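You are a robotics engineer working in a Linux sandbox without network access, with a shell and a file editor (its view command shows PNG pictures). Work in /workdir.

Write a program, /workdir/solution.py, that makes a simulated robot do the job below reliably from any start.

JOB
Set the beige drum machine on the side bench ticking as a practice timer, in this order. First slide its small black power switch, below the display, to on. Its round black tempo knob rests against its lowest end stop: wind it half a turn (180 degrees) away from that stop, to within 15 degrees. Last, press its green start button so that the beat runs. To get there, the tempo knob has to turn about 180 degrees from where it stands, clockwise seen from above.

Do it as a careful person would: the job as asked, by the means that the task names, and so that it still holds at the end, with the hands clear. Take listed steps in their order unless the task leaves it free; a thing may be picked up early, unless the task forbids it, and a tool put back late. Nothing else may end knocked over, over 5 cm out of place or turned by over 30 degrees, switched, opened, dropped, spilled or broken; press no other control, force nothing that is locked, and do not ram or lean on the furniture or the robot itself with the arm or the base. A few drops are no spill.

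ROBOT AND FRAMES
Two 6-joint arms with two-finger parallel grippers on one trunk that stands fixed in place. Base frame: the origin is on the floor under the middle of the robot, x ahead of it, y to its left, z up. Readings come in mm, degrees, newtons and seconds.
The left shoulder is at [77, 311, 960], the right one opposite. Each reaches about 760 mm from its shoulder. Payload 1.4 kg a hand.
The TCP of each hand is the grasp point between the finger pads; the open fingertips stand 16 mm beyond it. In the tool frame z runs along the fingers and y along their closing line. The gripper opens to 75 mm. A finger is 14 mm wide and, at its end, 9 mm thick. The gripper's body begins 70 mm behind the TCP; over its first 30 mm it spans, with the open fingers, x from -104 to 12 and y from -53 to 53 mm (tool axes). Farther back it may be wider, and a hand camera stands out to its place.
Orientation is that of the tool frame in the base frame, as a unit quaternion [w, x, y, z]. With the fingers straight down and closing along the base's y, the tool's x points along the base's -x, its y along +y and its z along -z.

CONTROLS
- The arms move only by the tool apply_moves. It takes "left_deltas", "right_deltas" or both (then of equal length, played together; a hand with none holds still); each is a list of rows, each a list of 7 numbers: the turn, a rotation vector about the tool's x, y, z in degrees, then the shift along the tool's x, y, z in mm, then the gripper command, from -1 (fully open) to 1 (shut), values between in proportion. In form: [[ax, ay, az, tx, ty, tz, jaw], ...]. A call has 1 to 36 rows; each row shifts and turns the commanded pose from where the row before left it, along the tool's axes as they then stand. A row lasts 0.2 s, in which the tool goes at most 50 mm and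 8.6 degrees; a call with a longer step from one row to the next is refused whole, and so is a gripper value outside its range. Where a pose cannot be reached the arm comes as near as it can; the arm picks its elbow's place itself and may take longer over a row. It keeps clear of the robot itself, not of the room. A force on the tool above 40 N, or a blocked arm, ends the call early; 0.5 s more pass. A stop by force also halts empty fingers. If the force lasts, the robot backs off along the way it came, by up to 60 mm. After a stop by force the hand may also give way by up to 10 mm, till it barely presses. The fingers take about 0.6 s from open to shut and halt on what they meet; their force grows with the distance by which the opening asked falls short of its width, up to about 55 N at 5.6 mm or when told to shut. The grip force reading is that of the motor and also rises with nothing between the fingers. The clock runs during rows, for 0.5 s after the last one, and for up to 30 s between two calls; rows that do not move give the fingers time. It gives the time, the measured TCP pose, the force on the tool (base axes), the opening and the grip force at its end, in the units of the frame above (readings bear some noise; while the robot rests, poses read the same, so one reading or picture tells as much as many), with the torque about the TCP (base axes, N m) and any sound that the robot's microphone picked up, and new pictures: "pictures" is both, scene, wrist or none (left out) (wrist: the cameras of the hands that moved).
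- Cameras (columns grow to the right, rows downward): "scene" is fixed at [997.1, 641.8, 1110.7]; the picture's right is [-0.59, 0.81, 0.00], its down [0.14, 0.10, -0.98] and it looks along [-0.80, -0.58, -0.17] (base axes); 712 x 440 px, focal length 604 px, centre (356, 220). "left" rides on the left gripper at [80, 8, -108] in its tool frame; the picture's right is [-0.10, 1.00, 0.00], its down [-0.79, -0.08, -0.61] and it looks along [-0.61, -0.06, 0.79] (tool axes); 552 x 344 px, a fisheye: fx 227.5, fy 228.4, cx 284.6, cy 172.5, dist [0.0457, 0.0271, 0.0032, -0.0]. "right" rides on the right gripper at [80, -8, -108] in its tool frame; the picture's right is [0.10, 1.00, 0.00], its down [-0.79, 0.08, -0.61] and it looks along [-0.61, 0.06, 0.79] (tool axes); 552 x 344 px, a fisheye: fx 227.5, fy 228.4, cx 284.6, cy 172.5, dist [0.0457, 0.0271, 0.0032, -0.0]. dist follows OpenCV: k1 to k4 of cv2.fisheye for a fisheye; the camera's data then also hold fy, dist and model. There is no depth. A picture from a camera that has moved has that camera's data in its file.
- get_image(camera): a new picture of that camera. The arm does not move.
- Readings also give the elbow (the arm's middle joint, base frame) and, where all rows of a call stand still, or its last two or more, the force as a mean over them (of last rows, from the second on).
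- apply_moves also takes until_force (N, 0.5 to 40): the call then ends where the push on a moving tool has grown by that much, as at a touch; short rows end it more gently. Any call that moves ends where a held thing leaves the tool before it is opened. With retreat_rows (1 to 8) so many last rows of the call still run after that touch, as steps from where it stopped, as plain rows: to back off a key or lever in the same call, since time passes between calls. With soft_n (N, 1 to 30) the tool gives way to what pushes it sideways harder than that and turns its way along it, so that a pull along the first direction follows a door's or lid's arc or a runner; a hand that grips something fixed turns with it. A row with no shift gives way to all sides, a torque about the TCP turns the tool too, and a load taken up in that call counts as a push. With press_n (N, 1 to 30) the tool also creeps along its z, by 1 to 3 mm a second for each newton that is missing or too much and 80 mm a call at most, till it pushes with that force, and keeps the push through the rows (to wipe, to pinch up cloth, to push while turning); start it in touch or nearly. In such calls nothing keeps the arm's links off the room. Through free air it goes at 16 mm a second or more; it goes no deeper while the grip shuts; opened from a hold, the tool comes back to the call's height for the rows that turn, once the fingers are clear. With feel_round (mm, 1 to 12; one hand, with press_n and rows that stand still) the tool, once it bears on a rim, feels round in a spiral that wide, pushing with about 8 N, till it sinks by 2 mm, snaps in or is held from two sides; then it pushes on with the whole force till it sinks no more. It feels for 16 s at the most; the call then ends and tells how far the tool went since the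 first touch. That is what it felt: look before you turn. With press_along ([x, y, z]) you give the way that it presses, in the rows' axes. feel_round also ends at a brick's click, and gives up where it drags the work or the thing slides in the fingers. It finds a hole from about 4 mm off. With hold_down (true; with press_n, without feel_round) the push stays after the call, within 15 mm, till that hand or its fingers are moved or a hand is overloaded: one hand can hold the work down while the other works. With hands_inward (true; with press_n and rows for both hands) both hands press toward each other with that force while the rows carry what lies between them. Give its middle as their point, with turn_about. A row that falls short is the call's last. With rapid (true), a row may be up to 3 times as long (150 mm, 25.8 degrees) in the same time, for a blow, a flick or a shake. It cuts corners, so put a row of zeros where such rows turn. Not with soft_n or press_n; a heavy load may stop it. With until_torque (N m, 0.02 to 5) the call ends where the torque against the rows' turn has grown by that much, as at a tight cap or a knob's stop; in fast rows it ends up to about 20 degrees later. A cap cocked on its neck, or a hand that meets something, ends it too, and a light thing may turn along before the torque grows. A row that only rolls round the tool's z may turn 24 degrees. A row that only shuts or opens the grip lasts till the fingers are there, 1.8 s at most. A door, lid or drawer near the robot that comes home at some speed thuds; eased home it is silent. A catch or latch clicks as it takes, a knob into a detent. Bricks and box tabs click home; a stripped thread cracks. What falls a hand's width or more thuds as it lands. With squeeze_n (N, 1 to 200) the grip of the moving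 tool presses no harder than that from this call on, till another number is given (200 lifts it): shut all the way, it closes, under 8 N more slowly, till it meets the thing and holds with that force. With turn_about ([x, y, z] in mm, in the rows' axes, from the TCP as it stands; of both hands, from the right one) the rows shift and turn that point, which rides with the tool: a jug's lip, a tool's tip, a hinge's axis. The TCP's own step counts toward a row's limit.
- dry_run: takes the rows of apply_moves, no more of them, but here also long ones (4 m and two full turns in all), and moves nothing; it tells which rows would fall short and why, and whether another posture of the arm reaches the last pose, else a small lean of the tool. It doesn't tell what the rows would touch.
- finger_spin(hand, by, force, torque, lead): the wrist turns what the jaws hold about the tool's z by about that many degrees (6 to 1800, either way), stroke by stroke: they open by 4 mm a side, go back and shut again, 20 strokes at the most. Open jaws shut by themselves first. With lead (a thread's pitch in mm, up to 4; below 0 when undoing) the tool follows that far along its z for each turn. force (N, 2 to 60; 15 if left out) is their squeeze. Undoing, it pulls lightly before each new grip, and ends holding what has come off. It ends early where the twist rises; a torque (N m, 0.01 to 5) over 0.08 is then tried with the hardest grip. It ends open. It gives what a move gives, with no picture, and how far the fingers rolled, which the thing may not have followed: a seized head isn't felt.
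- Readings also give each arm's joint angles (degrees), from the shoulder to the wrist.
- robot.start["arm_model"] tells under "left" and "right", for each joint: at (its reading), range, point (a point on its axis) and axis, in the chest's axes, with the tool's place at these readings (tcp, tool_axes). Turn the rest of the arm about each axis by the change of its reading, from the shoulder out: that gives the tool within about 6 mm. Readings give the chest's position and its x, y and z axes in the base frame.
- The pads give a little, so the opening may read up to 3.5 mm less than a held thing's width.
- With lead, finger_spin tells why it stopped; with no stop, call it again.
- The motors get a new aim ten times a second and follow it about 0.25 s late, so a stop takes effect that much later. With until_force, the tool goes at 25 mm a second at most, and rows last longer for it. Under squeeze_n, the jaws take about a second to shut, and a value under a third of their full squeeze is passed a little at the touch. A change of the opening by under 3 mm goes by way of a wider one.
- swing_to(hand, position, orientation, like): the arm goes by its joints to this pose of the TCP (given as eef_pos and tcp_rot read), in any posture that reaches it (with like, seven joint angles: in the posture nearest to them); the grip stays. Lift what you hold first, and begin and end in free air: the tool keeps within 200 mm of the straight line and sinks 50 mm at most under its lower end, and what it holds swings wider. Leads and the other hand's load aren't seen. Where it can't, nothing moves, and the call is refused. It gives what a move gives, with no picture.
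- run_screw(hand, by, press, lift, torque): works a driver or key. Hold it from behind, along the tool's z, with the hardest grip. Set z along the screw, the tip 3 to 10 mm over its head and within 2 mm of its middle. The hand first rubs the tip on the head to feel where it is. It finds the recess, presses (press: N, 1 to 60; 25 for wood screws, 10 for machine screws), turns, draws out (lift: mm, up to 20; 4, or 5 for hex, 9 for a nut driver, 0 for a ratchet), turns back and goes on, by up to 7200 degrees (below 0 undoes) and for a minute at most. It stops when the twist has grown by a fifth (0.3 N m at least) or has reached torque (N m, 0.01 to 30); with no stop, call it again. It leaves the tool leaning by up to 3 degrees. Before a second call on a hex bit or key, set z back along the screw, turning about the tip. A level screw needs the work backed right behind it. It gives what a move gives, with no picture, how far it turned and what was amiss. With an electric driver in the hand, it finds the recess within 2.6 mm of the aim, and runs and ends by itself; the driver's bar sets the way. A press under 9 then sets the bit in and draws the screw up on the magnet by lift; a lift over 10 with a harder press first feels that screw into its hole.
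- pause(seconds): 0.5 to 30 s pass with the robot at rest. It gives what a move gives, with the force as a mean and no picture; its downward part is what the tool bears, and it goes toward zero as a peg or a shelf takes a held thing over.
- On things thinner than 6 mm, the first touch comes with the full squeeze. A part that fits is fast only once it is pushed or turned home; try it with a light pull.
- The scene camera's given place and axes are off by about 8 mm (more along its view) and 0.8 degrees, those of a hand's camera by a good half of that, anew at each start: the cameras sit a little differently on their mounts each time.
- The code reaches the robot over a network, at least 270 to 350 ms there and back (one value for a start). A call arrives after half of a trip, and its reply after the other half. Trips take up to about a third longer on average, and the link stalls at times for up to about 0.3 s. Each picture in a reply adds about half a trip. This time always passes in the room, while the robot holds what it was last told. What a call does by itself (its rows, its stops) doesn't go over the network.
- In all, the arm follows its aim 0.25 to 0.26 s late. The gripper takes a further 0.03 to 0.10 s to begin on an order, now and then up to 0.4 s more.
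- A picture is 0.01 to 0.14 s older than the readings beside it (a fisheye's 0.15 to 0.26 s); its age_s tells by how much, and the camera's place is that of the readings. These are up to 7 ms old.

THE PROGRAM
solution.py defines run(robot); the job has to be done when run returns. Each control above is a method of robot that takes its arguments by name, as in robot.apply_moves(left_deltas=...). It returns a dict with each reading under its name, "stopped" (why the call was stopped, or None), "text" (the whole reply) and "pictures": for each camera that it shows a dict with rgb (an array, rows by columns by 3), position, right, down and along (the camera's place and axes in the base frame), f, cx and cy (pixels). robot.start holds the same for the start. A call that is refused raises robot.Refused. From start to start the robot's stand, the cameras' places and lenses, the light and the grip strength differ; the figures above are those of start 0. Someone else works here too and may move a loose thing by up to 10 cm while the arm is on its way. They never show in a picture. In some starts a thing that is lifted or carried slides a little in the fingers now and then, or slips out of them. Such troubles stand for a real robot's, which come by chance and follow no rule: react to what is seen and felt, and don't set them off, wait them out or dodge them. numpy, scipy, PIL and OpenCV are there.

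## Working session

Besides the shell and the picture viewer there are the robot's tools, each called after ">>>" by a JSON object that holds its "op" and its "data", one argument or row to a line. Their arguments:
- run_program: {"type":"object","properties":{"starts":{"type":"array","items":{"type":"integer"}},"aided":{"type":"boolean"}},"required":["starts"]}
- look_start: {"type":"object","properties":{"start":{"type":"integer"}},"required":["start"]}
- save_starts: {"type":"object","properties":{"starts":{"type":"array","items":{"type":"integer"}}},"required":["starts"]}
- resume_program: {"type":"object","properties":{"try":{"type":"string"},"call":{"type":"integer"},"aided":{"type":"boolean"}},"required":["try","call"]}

Start 0 reads:
time_s: 0.0
left_eef_pos: [262.4, 460.4, 1022.0]
left_tcp_rot: [0.001, -0.001, 1.0, 0.005]
left_wrist_force: [-0.3, 0.8, 0.7]
left_moment: [-0.01, -0.03, 0.02]
left_gripper_width: 75.1
left_grip_force: 0.0
left_joint angles: [-32.8, 5.1, 0.0, 89.7, 84.8, 90.5, -32.7]
left_elbow: [97.7, 320.7, 1222.7]
right_eef_pos: [301.3, -143.8, 1024.9]
right_tcp_rot: [0.002, -0.002, 1.0, -0.001]
right_wrist_force: [-0.3, -0.8, 0.4]
right_moment: [0.0, 0.0, -0.01]
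right_gripper_width: 74.9
right_grip_force: 0.0
right_joint angles: [28.8, 12.4, 0.0, 80.4, 86.9, 90.2, 28.6]
right_elbow: [125.2, -264.5, 1218.8]
chest position: [0.1, -0.1, 959.9]
chest axes: [[1.0, -0.0002, 0.0], [0.0002, 1.0, 0.0], [0.0, 0.0, 1.0]]
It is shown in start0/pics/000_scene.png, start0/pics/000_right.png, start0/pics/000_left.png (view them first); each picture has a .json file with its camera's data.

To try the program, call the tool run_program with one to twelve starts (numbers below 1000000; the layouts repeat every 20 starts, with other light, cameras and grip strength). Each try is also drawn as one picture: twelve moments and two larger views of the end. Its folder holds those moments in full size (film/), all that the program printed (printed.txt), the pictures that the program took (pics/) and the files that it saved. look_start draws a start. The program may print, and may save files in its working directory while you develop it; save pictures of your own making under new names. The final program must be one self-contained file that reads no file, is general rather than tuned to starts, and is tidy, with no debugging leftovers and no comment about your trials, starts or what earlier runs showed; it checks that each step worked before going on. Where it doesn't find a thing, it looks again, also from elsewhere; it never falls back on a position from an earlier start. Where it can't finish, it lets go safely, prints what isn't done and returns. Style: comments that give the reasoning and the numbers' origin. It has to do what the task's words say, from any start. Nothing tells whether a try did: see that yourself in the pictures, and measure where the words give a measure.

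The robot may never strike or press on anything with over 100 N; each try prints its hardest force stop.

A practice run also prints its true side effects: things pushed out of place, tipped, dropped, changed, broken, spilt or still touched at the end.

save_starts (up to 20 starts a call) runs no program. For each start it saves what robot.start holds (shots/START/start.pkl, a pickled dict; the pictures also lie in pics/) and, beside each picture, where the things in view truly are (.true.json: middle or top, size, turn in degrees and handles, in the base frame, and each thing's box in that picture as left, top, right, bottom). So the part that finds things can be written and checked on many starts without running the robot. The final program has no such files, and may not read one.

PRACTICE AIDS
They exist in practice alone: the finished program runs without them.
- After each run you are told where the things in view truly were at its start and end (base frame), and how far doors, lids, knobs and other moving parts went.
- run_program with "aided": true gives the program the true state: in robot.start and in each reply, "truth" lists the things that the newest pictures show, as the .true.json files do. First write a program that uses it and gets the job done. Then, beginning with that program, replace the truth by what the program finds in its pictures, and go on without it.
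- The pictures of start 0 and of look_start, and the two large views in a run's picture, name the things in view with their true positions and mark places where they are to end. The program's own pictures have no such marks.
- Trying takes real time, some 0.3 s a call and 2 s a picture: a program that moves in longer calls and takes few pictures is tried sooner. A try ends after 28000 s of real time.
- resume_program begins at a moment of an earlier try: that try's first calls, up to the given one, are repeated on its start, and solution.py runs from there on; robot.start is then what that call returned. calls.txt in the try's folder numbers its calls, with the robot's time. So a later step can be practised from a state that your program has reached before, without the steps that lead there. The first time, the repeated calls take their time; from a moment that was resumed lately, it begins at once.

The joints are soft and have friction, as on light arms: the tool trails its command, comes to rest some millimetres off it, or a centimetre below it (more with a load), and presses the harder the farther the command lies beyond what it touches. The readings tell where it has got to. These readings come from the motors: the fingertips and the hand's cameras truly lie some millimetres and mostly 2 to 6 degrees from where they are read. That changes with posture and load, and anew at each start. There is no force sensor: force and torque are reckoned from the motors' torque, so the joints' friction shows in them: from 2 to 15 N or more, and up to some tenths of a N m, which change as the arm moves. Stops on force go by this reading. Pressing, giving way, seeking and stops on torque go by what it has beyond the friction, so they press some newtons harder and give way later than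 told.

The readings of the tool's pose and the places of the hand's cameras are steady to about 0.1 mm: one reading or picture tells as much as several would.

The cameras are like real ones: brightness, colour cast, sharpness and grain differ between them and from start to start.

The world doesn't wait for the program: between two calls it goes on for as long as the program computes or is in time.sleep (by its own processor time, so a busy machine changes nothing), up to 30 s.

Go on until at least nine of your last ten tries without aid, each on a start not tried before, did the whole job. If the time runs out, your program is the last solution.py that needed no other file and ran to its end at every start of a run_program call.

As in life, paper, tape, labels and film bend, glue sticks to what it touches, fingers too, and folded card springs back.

```bash
cd /workdir; ls -laR . | head -50; cat start0/pics/*.json; nproc; python3 -V; python3 -c "import cv2, scipy, numpy; print(cv2.__version__, scipy.__version__, numpy.__version__)"
```

```text
.:
total 16
drwxr-xr-x  4 agent agent 4096 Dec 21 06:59 .
drwxr-xr-x 22 root  root  4096 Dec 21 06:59 ..
drwxr-xr-x  2 agent agent 4096 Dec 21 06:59 pics
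drwxr-xr-x  3 agent agent 4096 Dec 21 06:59 start0

./pics:
total 8
drwxr-xr-x 2 agent agent 4096 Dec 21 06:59 .
drwxr-xr-x 4 agent agent 4096 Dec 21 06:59 ..

./start0:
total 12
drwxr-xr-x 3 agent agent 4096 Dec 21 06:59 .
drwxr-xr-x 4 agent agent 4096 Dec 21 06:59 ..
drwxr-xr-x 2 agent agent 4096 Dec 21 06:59 pics

./start0/pics:
total 872
drwxr-xr-x 2 agent agent   4096 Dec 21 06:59 .
drwxr-xr-x 3 agent agent   4096 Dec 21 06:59 ..
-rw-r--r-- 1 agent agent    270 Jan  1  1970 000_left.json
-rw-r--r-- 1 agent agent 249570 Jan  1  1970 000_left.png
-rw-r--r-- 1 agent agent    271 Jan  1  1970 000_right.json
-rw-r--r-- 1 agent agent 238249 Jan  1  1970 000_right.png
-rw-r--r-- 1 agent agent    194 Jan  1  1970 000_scene.json
-rw-r--r-- 1 agent agent 380011 Jan  1  1970 000_scene.png
{"position": [182.0, 465.9, 1130.1], "right": [0.0955, 0.9954, 0.0121], "down": [0.7858, -0.0829, 0.6129], "along": [0.6111, -0.0491, -0.7901], "f": 227.5, "cx": 284.6, "cy": 172.5, "fy": 228.4, "dist": [0.0457, 0.0271, 0.0032, -0.0], "model": "fisheye", "age_s": 0.233}{"position": [220.9, -151.3, 1132.1], "right": [-0.1006, 0.9949, -0.0021], "down": [0.7828, 0.0804, 0.6171], "along": [0.6142, 0.0604, -0.7868], "f": 227.5, "cx": 284.6, "cy": 172.5, "fy": 228.4, "dist": [0.0457, 0.0271, 0.0032, -0.0], "model": "fisheye", "age_s": 0.216}{"position": [997.1, 641.8, 1110.7], "right": [-0.5878, 0.809, 0.0], "down": [0.141, 0.1025, -0.9847], "along": [-0.7966, -0.5788, -0.1743], "f": 604.4, "cx": 356.0, "cy": 220.0, "age_s": 0.052}2
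Python 3.13.15
4.12.0 1.16.1 2.3.5
```

View /workdir/start0/pics/000_scene.png

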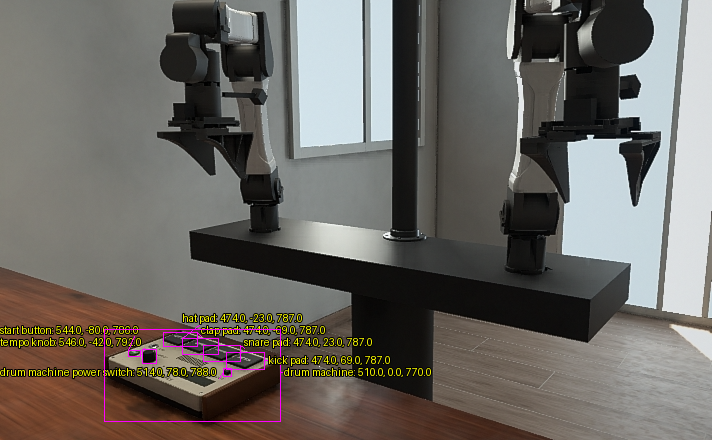

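View /workdir/start0/pics/000_right.png

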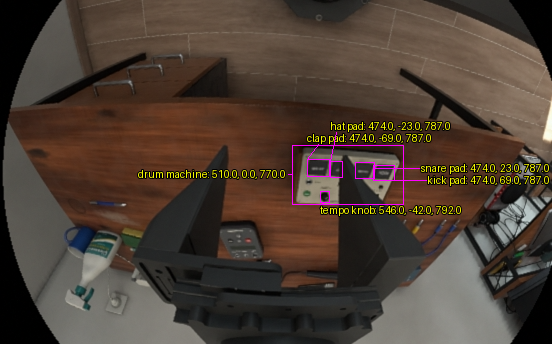

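View /workdir/start0/pics/000_left.png

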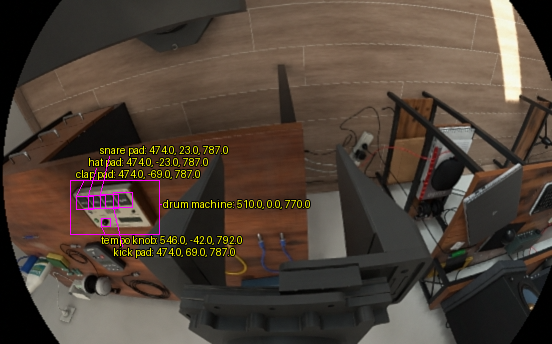

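>>> {"op": "save_starts", "data": {
  "starts": [0,1,2,3,4,5,6,7,8,9,10,11,12,13,14,15,16,17,18,19]
}}

```text
shots/0: start.pkl, pics/000_scene.true.json, pics/000_right.true.json, pics/000_left.true.json
shots/1: start.pkl, pics/000_scene.true.json, pics/000_right.true.json, pics/000_left.true.json
shots/2: start.pkl, pics/000_scene.true.json, pics/000_right.true.json, pics/000_left.true.json
shots/3: start.pkl, pics/000_scene.true.json, pics/000_right.true.json, pics/000_left.true.json
shots/4: start.pkl, pics/000_scene.true.json, pics/000_right.true.json, pics/000_left.true.json
shots/5: start.pkl, pics/000_scene.true.json, pics/000_right.true.json, pics/000_left.true.json
shots/6: start.pkl, pics/000_scene.true.json, pics/000_right.true.json, pics/000_left.true.json
shots/7: start.pkl, pics/000_scene.true.json, pics/000_right.true.json, pics/000_left.true.json
shots/8: start.pkl, pics/000_scene.true.json, pics/000_right.true.json, pics/000_left.true.json
shots/9: start.pkl, pics/000_scene.true.json, pics/000_right.true.json, pics/000_left.true.json
shots/10: start.pkl, pics/000_scene.true.json, pics/000_right.true.json, pics/000_left.true.json
shots/11: start.pkl, pics/000_scene.true.json, pics/000_right.true.json, pics/000_left.true.json
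shots/12: start.pkl, pics/000_scene.true.json, pics/000_right.true.json, pics/000_left.true.json
shots/13: start.pkl, pics/000_scene.true.json, pics/000_right.true.json, pics/000_left.true.json
shots/14: start.pkl, pics/000_scene.true.json, pics/000_right.true.json, pics/000_left.true.json
shots/15: start.pkl, pics/000_scene.true.json, pics/000_right.true.json, pics/000_left.true.json
shots/16: start.pkl, pics/000_scene.true.json, pics/000_right.true.json, pics/000_left.true.json
shots/17: start.pkl, pics/000_scene.true.json, pics/000_right.true.json, pics/000_left.true.json
shots/18: start.pkl, pics/000_scene.true.json, pics/000_right.true.json, pics/000_left.true.json
shots/19: start.pkl, pics/000_scene.true.json, pics/000_right.true.json, pics/000_left.true.json
```

```bash
cd /workdir; ls -R shots/0; cat shots/0/pics/000_scene.true.json; echo; python3 -c "
import pickle, numpy as np
s=pickle.load(open('shots/0/start.pkl','rb'))
def show(d,ind=0):
    for k,v in d.items():
        if isinstance(v,dict): print(' '*ind+str(k)); show(v,ind+2)
        elif isinstance(v,np.ndarray) and v.size>20: print(' '*ind+str(k),v.shape,v.dtype)
        else: print(' '*ind+str(k),repr(v))
show(s)
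"
```

```text
shots/0:
pics
start.pkl

shots/0/pics:
000_left.json
000_left.png
000_left.true.json
000_right.json
000_right.png
000_right.true.json
000_scene.json
000_scene.png
000_scene.true.json
{"time_s": 0.0, "things": [{"name": "drum machine power switch", "centre": [514.0, 78.0, 788.0], "handles": [[514.0, 78.0, 789.0]], "moves": "slides", "axis": [0.0, -1.0, 0.0], "now": 0.0, "shut_open": [0.0, 11.0], "box": [223, 368, 231, 376]}, {"name": "tempo knob", "centre": [546.0, -42.0, 792.0], "handles": [[546.0, -42.0, 793.0]], "moves": "turns", "axis": [0.0, 0.0, -1.0], "pivot": [546.0, -42.0, 785.0], "now": 0.0, "shut_open": [0.0, 270.0], "box": [142, 349, 156, 363]}, {"name": "start button", "centre": [544.0, -80.0, 786.0], "handles": [[544.0, -80.0, 788.0]], "moves": "slides", "axis": [0.0, 0.0, -1.0], "now": -0.0, "shut_open": [0.0, 2.0], "box": [128, 350, 140, 356]}, {"name": "clap pad", "centre": [474.0, -69.0, 787.0], "handles": [[474.0, -69.0, 790.0]], "moves": "slides", "axis": [0.0, 0.0, -1.0], "now": -0.0, "shut_open": [0.0, 2.0], "box": [163, 332, 197, 346]}, {"name": "hat pad", "centre": [474.0, -23.0, 787.0], "handles": [[474.0, -23.0, 790.0]], "moves": "slides", "axis": [0.0, 0.0, -1.0], "now": -0.0, "shut_open": [0.0, 2.0], "box": [182, 338, 218, 354]}, {"name": "snare pad", "centre": [474.0, 23.0, 787.0], "handles": [[474.0, 23.0, 790.0]], "moves": "slides", "axis": [0.0, 0.0, -1.0], "now": -0.0, "shut_open": [0.0, 2.0], "box": [203, 345, 240, 361]}, {"name": "drum machine", "centre": [510.0, 0.0, 770.0], "size": [216.0, 130.0, 34.0], "yaw": -90.0, "tilt": 0, "foot_top_z": [753.0, 787.0], "box": [104, 329, 280, 421]}, {"name": "kick pad", "centre": [474.0, 69.0, 787.0], "handles": [[474.0, 69.0, 790.0]], "moves": "slides", "axis": [0.0, 0.0, -1.0], "now":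 -0.0, "shut_open": [0.0, 2.0], "box": [226, 352, 264, 369]}]}
stopped None
text 'time_s: 0.0\nleft_eef_pos: [262.4, 460.4, 1022.0]\nleft_tcp_rot: [0.001, -0.001, 1.0, 0.005]\nleft_wrist_force: [-0.3, 0.8, 0.7]\nleft_moment: [-0.01, -0.03, 0.02]\nleft_gripper_width: 75.1\nleft_grip_force: 0.0\nleft_joint angles: [-32.8, 5.1, 0.0, 89.7, 84.8, 90.5, -32.7]\nleft_elbow: [97.7, 320.7, 1222.7]\nright_eef_pos: [301.3, -143.8, 1024.9]\nright_tcp_rot: [0.002, -0.002, 1.0, -0.001]\nright_wrist_force: [-0.3, -0.8, 0.4]\nright_moment: [0.0, 0.0, -0.01]\nright_gripper_width: 74.9\nright_grip_force: 0.0\nright_joint angles: [28.8, 12.4, 0.0, 80.4, 86.9, 90.2, 28.6]\nright_elbow: [125.2, -264.5, 1218.8]\nchest position: [0.1, -0.1, 959.9]\nchest axes: [[1.0, -0.0002, 0.0], [0.0002, 1.0, 0.0], [0.0, 0.0, 1.0]]'
time_s 0.0
left_eef_pos [262.4, 460.4, 1022.0]
left_tcp_rot [0.001, -0.001, 1.0, 0.005]
left_wrist_force [-0.3, 0.8, 0.7]
left_moment [-0.01, -0.03, 0.02]
left_gripper_width 75.1
left_grip_force 0.0
left_joint angles [-32.8, 5.1, 0.0, 89.7, 84.8, 90.5, -32.7]
left_elbow [97.7, 320.7, 1222.7]
right_eef_pos [301.3, -143.8, 1024.9]
right_tcp_rot [0.002, -0.002, 1.0, -0.001]
right_wrist_force [-0.3, -0.8, 0.4]
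right_moment [0.0, 0.0, -0.01]
right_gripper_width 74.9
right_grip_force 0.0
right_joint angles [28.8, 12.4, 0.0, 80.4, 86.9, 90.2, 28.6]
right_elbow [125.2, -264.5, 1218.8]
chest position [0.1, -0.1, 959.9]
chest axes [[1.0, -0.0002, 0.0], [0.0002, 1.0, 0.0], [0.0, 0.0, 1.0]]
pictures
  scene
    position array([ 997.1,  641.8, 1110.7])
    right array([-0.5878,  0.809 ,  0.    ])
    down array([ 0.141 ,  0.1025, -0.9847])
    along array([-0.7966, -0.5788, -0.1743])
    f 604.4
    cx 356.0
    cy 220.0
    age_s 0.052
    rgb (440, 712, 3) uint8
  right
    position array([ 220.9, -151.3, 1132.1])
    right array([-0.1006,  0.9949, -0.0021])
    down array([0.7828, 0.0804, 0.6171])
    along array([ 0.6142,  0.0604, -0.7868])
    f 227.5
    cx 284.6
    cy 172.5
    fy 228.4
    dist array([ 0.0457,  0.0271,  0.0032, -0.    ])
    model 'fisheye'
    age_s 0.216
    rgb (344, 552, 3) uint8
  left
    position array([ 182. ,  465.9, 1130.1])
    right array([0.0955, 0.9954, 0.0121])
    down array([ 0.7858, -0.0829,  0.6129])
    along array([ 0.6111, -0.0491, -0.7901])
    f 227.5
    cx 284.6
    cy 172.5
    fy 228.4
    dist array([ 0.0457,  0.0271,  0.0032, -0.    ])
    model 'fisheye'
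    age_s 0.233
    rgb (344, 552, 3) uint8
arm_model
  left
    at [-32.81, 5.05, 0.0, 89.74, 84.82, 90.5, -32.68]
    range [[-148.0, 173.0], [-88.0, 118.0], [0.0, 0.0], [2.0, 175.0], [-88.0, 88.0], [2.0, 178.0], [-118.0, 118.0]]
    point [[60.0, 300.0, -40.9], [76.8, 310.8, 0.0], [76.8, 310.8, 0.0], [96.4, 323.4, 263.0], [305.8, 458.4, 302.3], [339.4, 480.1, 228.6], [306.2, 459.1, 193.0]]
    axis [[0.0, 0.0, -1.0], [-0.5419, 0.8404, 0.0], [0.0, 0.0, 0.0], [-0.5419, 0.8404, 0.0], [-0.5419, 0.8404, 0.0], [0.8404, 0.5419, 0.0069], [-0.0011, -0.011, 0.9999]]
    slides [False, False, False, False, False, False, False]
    tcp [262.4, 460.5, 62.0]
    tool_axes [[-1.0, -0.0023, -0.0011], [-0.0023, 0.9999, 0.011], [0.0011, 0.011, -0.9999]]
  right
    at [28.84, 12.44, 0.0, 80.44, 86.9, 90.24, 28.64]
    range [[-148.0, 173.0], [-88.0, 118.0], [0.0, 0.0], [2.0, 175.0], [-88.0, 88.0], [2.0, 178.0], [-118.0, 118.0]]
    point [[60.0, -300.0, -40.9], [77.5, -290.3, 0.0], [77.5, -290.3, 0.0], [127.3, -262.9, 257.8], [344.3, -143.4, 305.4], [379.2, -124.2, 231.6], [344.8, -143.3, 196.1]]
    axis [[0.0, 0.0, 1.0], [-0.4824, 0.8759, 0.0], [0.0, 0.0, 0.0], [-0.4824, 0.8759, 0.0], [-0.4824, 0.8759, 0.0], [-0.8759, -0.4824, -0.0038], [0.0053, -0.0018, -1.0]]
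    slides [False, False, False, False, False, False, False]
    tcp [301.5, -143.7, 64.9]
    tool_axes [[-1.0, -0.0035, -0.0053], [-0.0035, 1.0, -0.0019], [0.0053, -0.0018, -1.0]]
```

```bash
cd /workdir; python3 -c "
import pickle, numpy as np, json, glob
from PIL import Image
for i in range(20):
    s=pickle.load(open(f'shots/{i}/start.pkl','rb'))
    th={}
    for c in ['scene','left','right']:
        for t in json.load(open(f'shots/{i}/pics/000_{c}.true.json'))['things']:
            th.setdefault(t['name'],t)
    d=th.get('drum machine')
    print(i,d['centre'],d['size'],d['yaw'],d['foot_top_z'], 'L',s['left_eef_pos'],'R',s['right_eef_pos'], s['pictures']['scene']['position'], s['pictures']['scene']['rgb'].shape, s['pictures']['right']['rgb'].shape, s['pictures']['right']['f'])
    a=np.radians(d['yaw']); R=np.array([[np.cos(a),-np.sin(a),0],[np.sin(a),np.cos(a),0],[0,0,1]])
    for n,t in th.items():
        if n!='drum machine' and 'pad' not in n or n=='kick pad':
            print('    ',n,np.round(R.T@(np.array(t['centre'])-d['centre']),1), np.round(R.T@np.array(t.get('axis',[0,0,0])),2), t.get('now'), t.get('shut_open'), np.array(t['handles'][0])[2]-d['centre'][2] if 'handles' in t else '')
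for c in ['scene','left','right']:
    ims=[Image.open(f'shots/{i}/pics/000_{c}.png').resize((480,297)) for i in range(20)]
    W=Image.new('RGB',(480*4,297*5))
    for i,im in enumerate(ims): W.paste(im,((i%4)*480,(i//4)*297))
    W.save(f'pics/all_{c}.png')
"
```

```text
0 [510.0, 0.0, 770.0] [216.0, 130.0, 34.0] -90.0 [753.0, 787.0] L [262.4, 460.4, 1022.0] R [301.3, -143.8, 1024.9] [ 997.1  641.8 1110.7] (440, 712, 3) (344, 552, 3) 227.5
     drum machine power switch [-78.   4.  18.] [ 1. -0.  0.] 0.0 [0.0, 11.0] 19.0
     tempo knob [42. 36. 22.] [ 0.  0. -1.] 0.0 [0.0, 270.0] 23.0
     start button [80. 34. 16.] [ 0.  0. -1.] -0.0 [0.0, 2.0] 18.0
     kick pad [-69. -36.  17.] [ 0.  0. -1.] -0.0 [0.0, 2.0] 20.0
1 [410.0, 0.0, 770.0] [216.0, 130.0, 34.0] -90.0 [753.0, 787.0] L [295.3, 152.8, 1025.2] R [298.1, -150.7, 1024.8] [ 870.9  372.4 1090. ] (440, 712, 3) (344, 552, 3) 227.5
     drum machine power switch [-78.   4.  18.] [ 1. -0.  0.] 0.0 [0.0, 11.0] 19.0
     tempo knob [42. 36. 22.] [ 0.  0. -1.] 0.0 [0.0, 270.0] 23.0
     start button [80. 34. 16.] [ 0.  0. -1.] -0.0 [0.0, 2.0] 18.0
     kick pad [-69. -36.  17.] [ 0.  0. -1.] -0.0 [0.0, 2.0] 20.0
     orange usb stick [-140.  152.  -13.] [0. 0. 0.] None None 
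     recorder power switch [234. 199.  16.] [0.98 0.19 0.  ] 0.0 [0.0, 11.0] 17.0
     yellow jack plug [-220.  187.  -11.] [0. 0. 0.] None None 
     record button [210. 221.  14.] [ 0.  0. -1.] -0.0 [0.0, 2.0] 16.0
     recorder phantom power button [235. 225.  14.] [ 0.  0. -1.] -0.0 [0.0, 2.0] 16.0
     field recorder [230. 250.  -2.] [0. 0. 0.] None None 
2 [460.0, 0.0, 770.0] [216.0, 130.0, 34.0] -90.0 [753.0, 787.0] L [261.8, 460.8, 1021.5] R [255.1, -97.8, 1024.8] [ 949.2  590.8 1295.6] (440, 712, 3) (344, 552, 3) 227.5
     drum machine power switch [-78.   4.  18.] [ 1. -0.  0.] 0.0 [0.0, 11.0] 19.0
     tempo knob [42. 36. 22.] [ 0.  0. -1.] 0.0 [0.0, 270.0] 23.0
     start button [80. 34. 16.] [ 0.  0. -1.] -0.0 [0.0, 2.0] 18.0
     kick pad [-69. -36.  17.] [ 0.  0. -1.] -0.0 [0.0, 2.0] 20.0
3 [510.0, 0.0, 770.0] [216.0, 130.0, 34.0] -90.0 [753.0, 787.0] L [261.6, 460.2, 1022.9] R [254.5, -100.9, 1024.3] [ 982.4 -706.2 1398.1] (440, 712, 3) (344, 552, 3) 227.5
     tempo knob [42. 36. 22.] [ 0.  0. -1.] 0.0 [0.0, 270.0] 23.0
     start button [80. 34. 16.] [ 0.  0. -1.] -0.0 [0.0, 2.0] 18.0
     kick pad [-69. -36.  17.] [ 0.  0. -1.] -0.0 [0.0, 2.0] 20.0
4 [410.0, 0.0, 770.0] [216.0, 130.0, 34.0] -90.0 [753.0, 787.0] L [300.7, 142.4, 1025.2] R [299.2, -145.0, 1025.0] [ 851.9  396.6 1100.3] (440, 712, 3) (344, 552, 3) 227.5
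     drum machine power switch [-78.   4.  18.] [ 1. -0.  0.] 0.0 [0.0, 11.0] 19.0
     tempo knob [42. 36. 22.] [ 0.  0. -1.] 0.0 [0.0, 270.0] 23.0
     start button [80. 34. 16.] [ 0.  0. -1.] -0.0 [0.0, 2.0] 18.0
     kick pad [-69. -36.  17.] [ 0.  0. -1.] -0.0 [0.0, 2.0] 20.0
     orange usb stick [-140.  152.  -13.] [0. 0. 0.] None None 
     recorder power switch [234. 199.  16.] [0.98 0.19 0.  ] 0.0 [0.0, 11.0] 17.0
     yellow jack plug [-220.  187.  -11.] [0. 0. 0.] None None 
     record button [210. 221.  14.] [ 0.  0. -1.] -0.0 [0.0, 2.0] 16.0
     recorder phantom power button [235. 225.  14.] [ 0.  0. -1.] -0.0 [0.0, 2.0] 16.0
     play button [259. 230.  14.] [ 0.  0. -1.] -0.0 [0.0, 2.0] 16.0
5 [460.0, 0.0, 770.0] [216.0, 130.0, 34.0] -90.0 [753.0, 787.0] L [298.9, 148.7, 1025.5] R [248.5, -114.1, 1023.7] [ 954.  -287.8 1144.1] (440, 712, 3) (344, 552, 3) 227.5
     drum machine power switch [-78.   4.  18.] [ 1. -0.  0.] 0.0 [0.0, 11.0] 19.0
     tempo knob [42. 36. 22.] [ 0.  0. -1.] 0.0 [0.0, 270.0] 23.0
     start button [80. 34. 16.] [ 0.  0. -1.] -0.0 [0.0, 2.0] 18.0
     kick pad [-69. -36.  17.] [ 0.  0. -1.] -0.0 [0.0, 2.0] 20.0
     orange usb stick [-140.  152.  -13.] [0. 0. 0.] None None 
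     yellow jack plug [-220.  187.  -11.] [0. 0. 0.] None None 
6 [510.0, 0.0, 770.0] [216.0, 130.0, 34.0] -90.0 [753.0, 787.0] L [253.6, 104.2, 1024.7] R [248.9, -110.5, 1024.8] [1036.3  197.8 1152. ] (440, 712, 3) (344, 552, 3) 227.5
     drum machine power switch [-78.   4.  18.] [ 1. -0.  0.] 0.0 [0.0, 11.0] 19.0
     tempo knob [42. 36. 22.] [ 0.  0. -1.] 0.0 [0.0, 270.0] 23.0
     start button [80. 34. 16.] [ 0.  0. -1.] -0.0 [0.0, 2.0] 18.0
     kick pad [-69. -36.  17.] [ 0.  0. -1.] -0.0 [0.0, 2.0] 20.0
7 [410.0, 0.0, 770.0] [216.0, 130.0, 34.0] -90.0 [753.0, 787.0] L [263.2, 459.9, 1023.7] R [246.2, -118.8, 1024.1] [ 814.1  713.4 1244.2] (440, 712, 3) (344, 552, 3) 227.5
     drum machine power switch [-78.   4.  18.] [ 1. -0.  0.] 0.0 [0.0, 11.0] 19.0
     tempo knob [42. 36. 22.] [ 0.  0. -1.] 0.0 [0.0, 270.0] 23.0
     start button [80. 34. 16.] [ 0.  0. -1.] -0.0 [0.0, 2.0] 18.0
     kick pad [-69. -36.  17.] [ 0.  0. -1.] -0.0 [0.0, 2.0] 20.0
     blue jack plug [-430.  187.  -11.] [0. 0. 0.] None None 
8 [460.0, 0.0, 770.0] [216.0, 130.0, 34.0] -90.0 [753.0, 787.0] L [262.0, 460.5, 1022.8] R [301.2, -142.8, 1024.9] [ 867.8  703.1 1183.5] (440, 712, 3) (344, 552, 3) 227.5
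     drum machine power switch [-78.   4.  18.] [ 1. -0.  0.] 0.0 [0.0, 11.0] 19.0
     tempo knob [42. 36. 22.] [ 0.  0. -1.] 0.0 [0.0, 270.0] 23.0
     start button [80. 34. 16.] [ 0.  0. -1.] -0.0 [0.0, 2.0] 18.0
     kick pad [-69. -36.  17.] [ 0.  0. -1.] -0.0 [0.0, 2.0] 20.0
9 [510.0, 0.0, 770.0] [216.0, 130.0, 34.0] -90.0 [753.0, 787.0] L [260.9, 460.8, 1022.9] R [259.1, -85.9, 1025.1] [1005.   689.4 1088.6] (440, 712, 3) (344, 552, 3) 227.5
     drum machine power switch [-78.   4.  18.] [ 1. -0.  0.] 0.0 [0.0, 11.0] 19.0
     tempo knob [42. 36. 22.] [ 0.  0. -1.] 0.0 [0.0, 270.0] 23.0
     start button [80. 34. 16.] [ 0.  0. -1.] -0.0 [0.0, 2.0] 18.0
     kick pad [-69. -36.  17.] [ 0.  0. -1.] -0.0 [0.0, 2.0] 20.0
10 [410.0, 0.0, 770.0] [216.0, 130.0, 34.0] -90.0 [753.0, 787.0] L [261.8, 460.5, 1023.3] R [251.6, -106.0, 1025.1] [ 931.5  605.4 1150.8] (440, 712, 3) (344, 552, 3) 227.5
     drum machine power switch [-78.   4.  18.] [ 1. -0.  0.] 0.0 [0.0, 11.0] 19.0
     tempo knob [42. 36. 22.] [ 0.  0. -1.] 0.0 [0.0, 270.0] 23.0
     start button [80. 34. 16.] [ 0.  0. -1.] -0.0 [0.0, 2.0] 18.0
     kick pad [-69. -36.  17.] [ 0.  0. -1.] -0.0 [0.0, 2.0] 20.0
     blue jack plug [-430.  187.  -11.] [0. 0. 0.] None None 
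11 [460.0, 0.0, 770.0] [216.0, 130.0, 34.0] -90.0 [753.0, 787.0] L [262.1, 460.5, 1022.1] R [257.5, -87.3, 1025.0] [ 894.7  709.4 1219.5] (440, 712, 3) (344, 552, 3) 227.5
     drum machine power switch [-78.   4.  18.] [ 1. -0.  0.] 0.0 [0.0, 11.0] 19.0
     tempo knob [42. 36. 22.] [ 0.  0. -1.] 0.0 [0.0, 270.0] 23.0
     start button [80. 34. 16.] [ 0.  0. -1.] -0.0 [0.0, 2.0] 18.0
     kick pad [-69. -36.  17.] [ 0.  0. -1.] -0.0 [0.0, 2.0] 20.0
12 [510.0, 0.0, 770.0] [216.0, 130.0, 34.0] -90.0 [753.0, 787.0] L [261.8, 461.0, 1021.8] R [249.9, -112.5, 1024.6] [ 954.5  727.3 1116.9] (440, 712, 3) (344, 552, 3) 227.5
     drum machine power switch [-78.   4.  18.] [ 1. -0.  0.] 0.0 [0.0, 11.0] 19.0
     tempo knob [42. 36. 22.] [ 0.  0. -1.] 0.0 [0.0, 270.0] 23.0
     start button [80. 34. 16.] [ 0.  0. -1.] -0.0 [0.0, 2.0] 18.0
     kick pad [-69. -36.  17.] [ 0.  0. -1.] -0.0 [0.0, 2.0] 20.0
13 [410.0, 0.0, 770.0] [216.0, 130.0, 34.0] -90.0 [753.0, 787.0] L [262.0, 460.5, 1021.9] R [297.2, -149.9, 1024.6] [ 256.2 -948.1 1176.3] (440, 712, 3) (344, 552, 3) 227.5
     tempo knob [42. 36. 22.] [ 0.  0. -1.] 0.0 [0.0, 270.0] 23.0
     start button [80. 34. 16.] [ 0.  0. -1.] -0.0 [0.0, 2.0] 18.0
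     kick pad [-69. -36.  17.] [ 0.  0. -1.] -0.0 [0.0, 2.0] 20.0
     recorder power switch [234. 199.  16.] [0.98 0.19 0.  ] 0.0 [0.0, 11.0] 17.0
     record button [210. 221.  14.] [ 0.  0. -1.] -0.0 [0.0, 2.0] 16.0
     recorder phantom power button [235. 225.  14.] [ 0.  0. -1.] -0.0 [0.0, 2.0] 16.0
     blue jack plug [-430.  187.  -11.] [0. 0. 0.] None None 
     play button [259. 230.  14.] [ 0.  0. -1.] -0.0 [0.0, 2.0] 16.0
14 [460.0, 0.0, 770.0] [216.0, 130.0, 34.0] -90.0 [753.0, 787.0] L [297.8, 150.0, 1025.1] R [252.6, -104.2, 1024.3] [ 928.2 -314.7 1177. ] (440, 712, 3) (344, 552, 3) 227.5
     drum machine power switch [-78.   4.  18.] [ 1. -0.  0.] 0.0 [0.0, 11.0] 19.0
     tempo knob [42. 36. 22.] [ 0.  0. -1.] 0.0 [0.0, 270.0] 23.0
     start button [80. 34. 16.] [ 0.  0. -1.] -0.0 [0.0, 2.0] 18.0
     kick pad [-69. -36.  17.] [ 0.  0. -1.] -0.0 [0.0, 2.0] 20.0
     orange usb stick [-140.  152.  -13.] [0. 0. 0.] None None 
     yellow jack plug [-220.  187.  -11.] [0. 0. 0.] None None 
15 [510.0, 0.0, 770.0] [216.0, 130.0, 34.0] -90.0 [753.0, 787.0] L [248.9, 115.3, 1024.1] R [255.5, -97.1, 1024.8] [ 986.1  267.2 1239. ] (440, 712, 3) (344, 552, 3) 227.5
     drum machine power switch [-78.   4.  18.] [ 1. -0.  0.] 0.0 [0.0, 11.0] 19.0
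     tempo knob [42. 36. 22.] [ 0.  0. -1.] 0.0 [0.0, 270.0] 23.0
     start button [80. 34. 16.] [ 0.  0. -1.] -0.0 [0.0, 2.0] 18.0
     kick pad [-69. -36.  17.] [ 0.  0. -1.] -0.0 [0.0, 2.0] 20.0
16 [410.0, 0.0, 770.0] [216.0, 130.0, 34.0] -90.0 [753.0, 787.0] L [249.0, 114.3, 1025.5] R [256.1, -96.3, 1024.9] [ 411.2 -627.7 1217.1] (440, 712, 3) (344, 552, 3) 227.5
     drum machine power switch [-78.   4.  18.] [ 1. -0.  0.] 0.0 [0.0, 11.0] 19.0
     tempo knob [42. 36. 22.] [ 0.  0. -1.] 0.0 [0.0, 270.0] 23.0
     start button [80. 34. 16.] [ 0.  0. -1.] -0.0 [0.0, 2.0] 18.0
     kick pad [-69. -36.  17.] [ 0.  0. -1.] -0.0 [0.0, 2.0] 20.0
     orange usb stick [-140.  152.  -13.] [0. 0. 0.] None None 
     yellow jack plug [-220.  187.  -11.] [0. 0. 0.] None None 
17 [460.0, 0.0, 770.0] [216.0, 130.0, 34.0] -90.0 [753.0, 787.0] L [262.0, 459.9, 1023.4] R [254.2, -103.9, 1025.0] [ 866.7  674.3 1280.3] (440, 712, 3) (344, 552, 3) 227.5
     drum machine power switch [-78.   4.  18.] [ 1. -0.  0.] 0.0 [0.0, 11.0] 19.0
     tempo knob [42. 36. 22.] [ 0.  0. -1.] 0.0 [0.0, 270.0] 23.0
     start button [80. 34. 16.] [ 0.  0. -1.] -0.0 [0.0, 2.0] 18.0
     kick pad [-69. -36.  17.] [ 0.  0. -1.] -0.0 [0.0, 2.0] 20.0
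18 [460.0, 0.0, 770.0] [216.0, 130.0, 34.0] -90.0 [753.0, 787.0] L [261.9, 460.7, 1022.7] R [248.5, -114.5, 1024.3] [ 818.6 -405.9 1232.2] (440, 712, 3) (344, 552, 3) 227.5
     drum machine power switch [-78.   4.  18.] [ 1. -0.  0.] 0.0 [0.0, 11.0] 19.0
     tempo knob [42. 36. 22.] [ 0.  0. -1.] 0.0 [0.0, 270.0] 23.0
     start button [80. 34. 16.] [ 0.  0. -1.] -0.0 [0.0, 2.0] 18.0
     kick pad [-69. -36.  17.] [ 0.  0. -1.] -0.0 [0.0, 2.0] 20.0
19 [460.0, 0.0, 770.0] [216.0, 130.0, 34.0] -90.0 [753.0, 787.0] L [262.0, 460.5, 1021.7] R [295.9, -152.3, 1024.5] [ 936.5 -341.1 1082.6] (440, 712, 3) (344, 552, 3) 227.5
     drum machine power switch [-78.   4.  18.] [ 1. -0.  0.] 0.0 [0.0, 11.0] 19.0
     tempo knob [42. 36. 22.] [ 0.  0. -1.] 0.0 [0.0, 270.0] 23.0
     start button [80. 34. 16.] [ 0.  0. -1.] -0.0 [0.0, 2.0] 18.0
     kick pad [-69. -36.  17.] [ 0.  0. -1.] -0.0 [0.0, 2.0] 20.0
```

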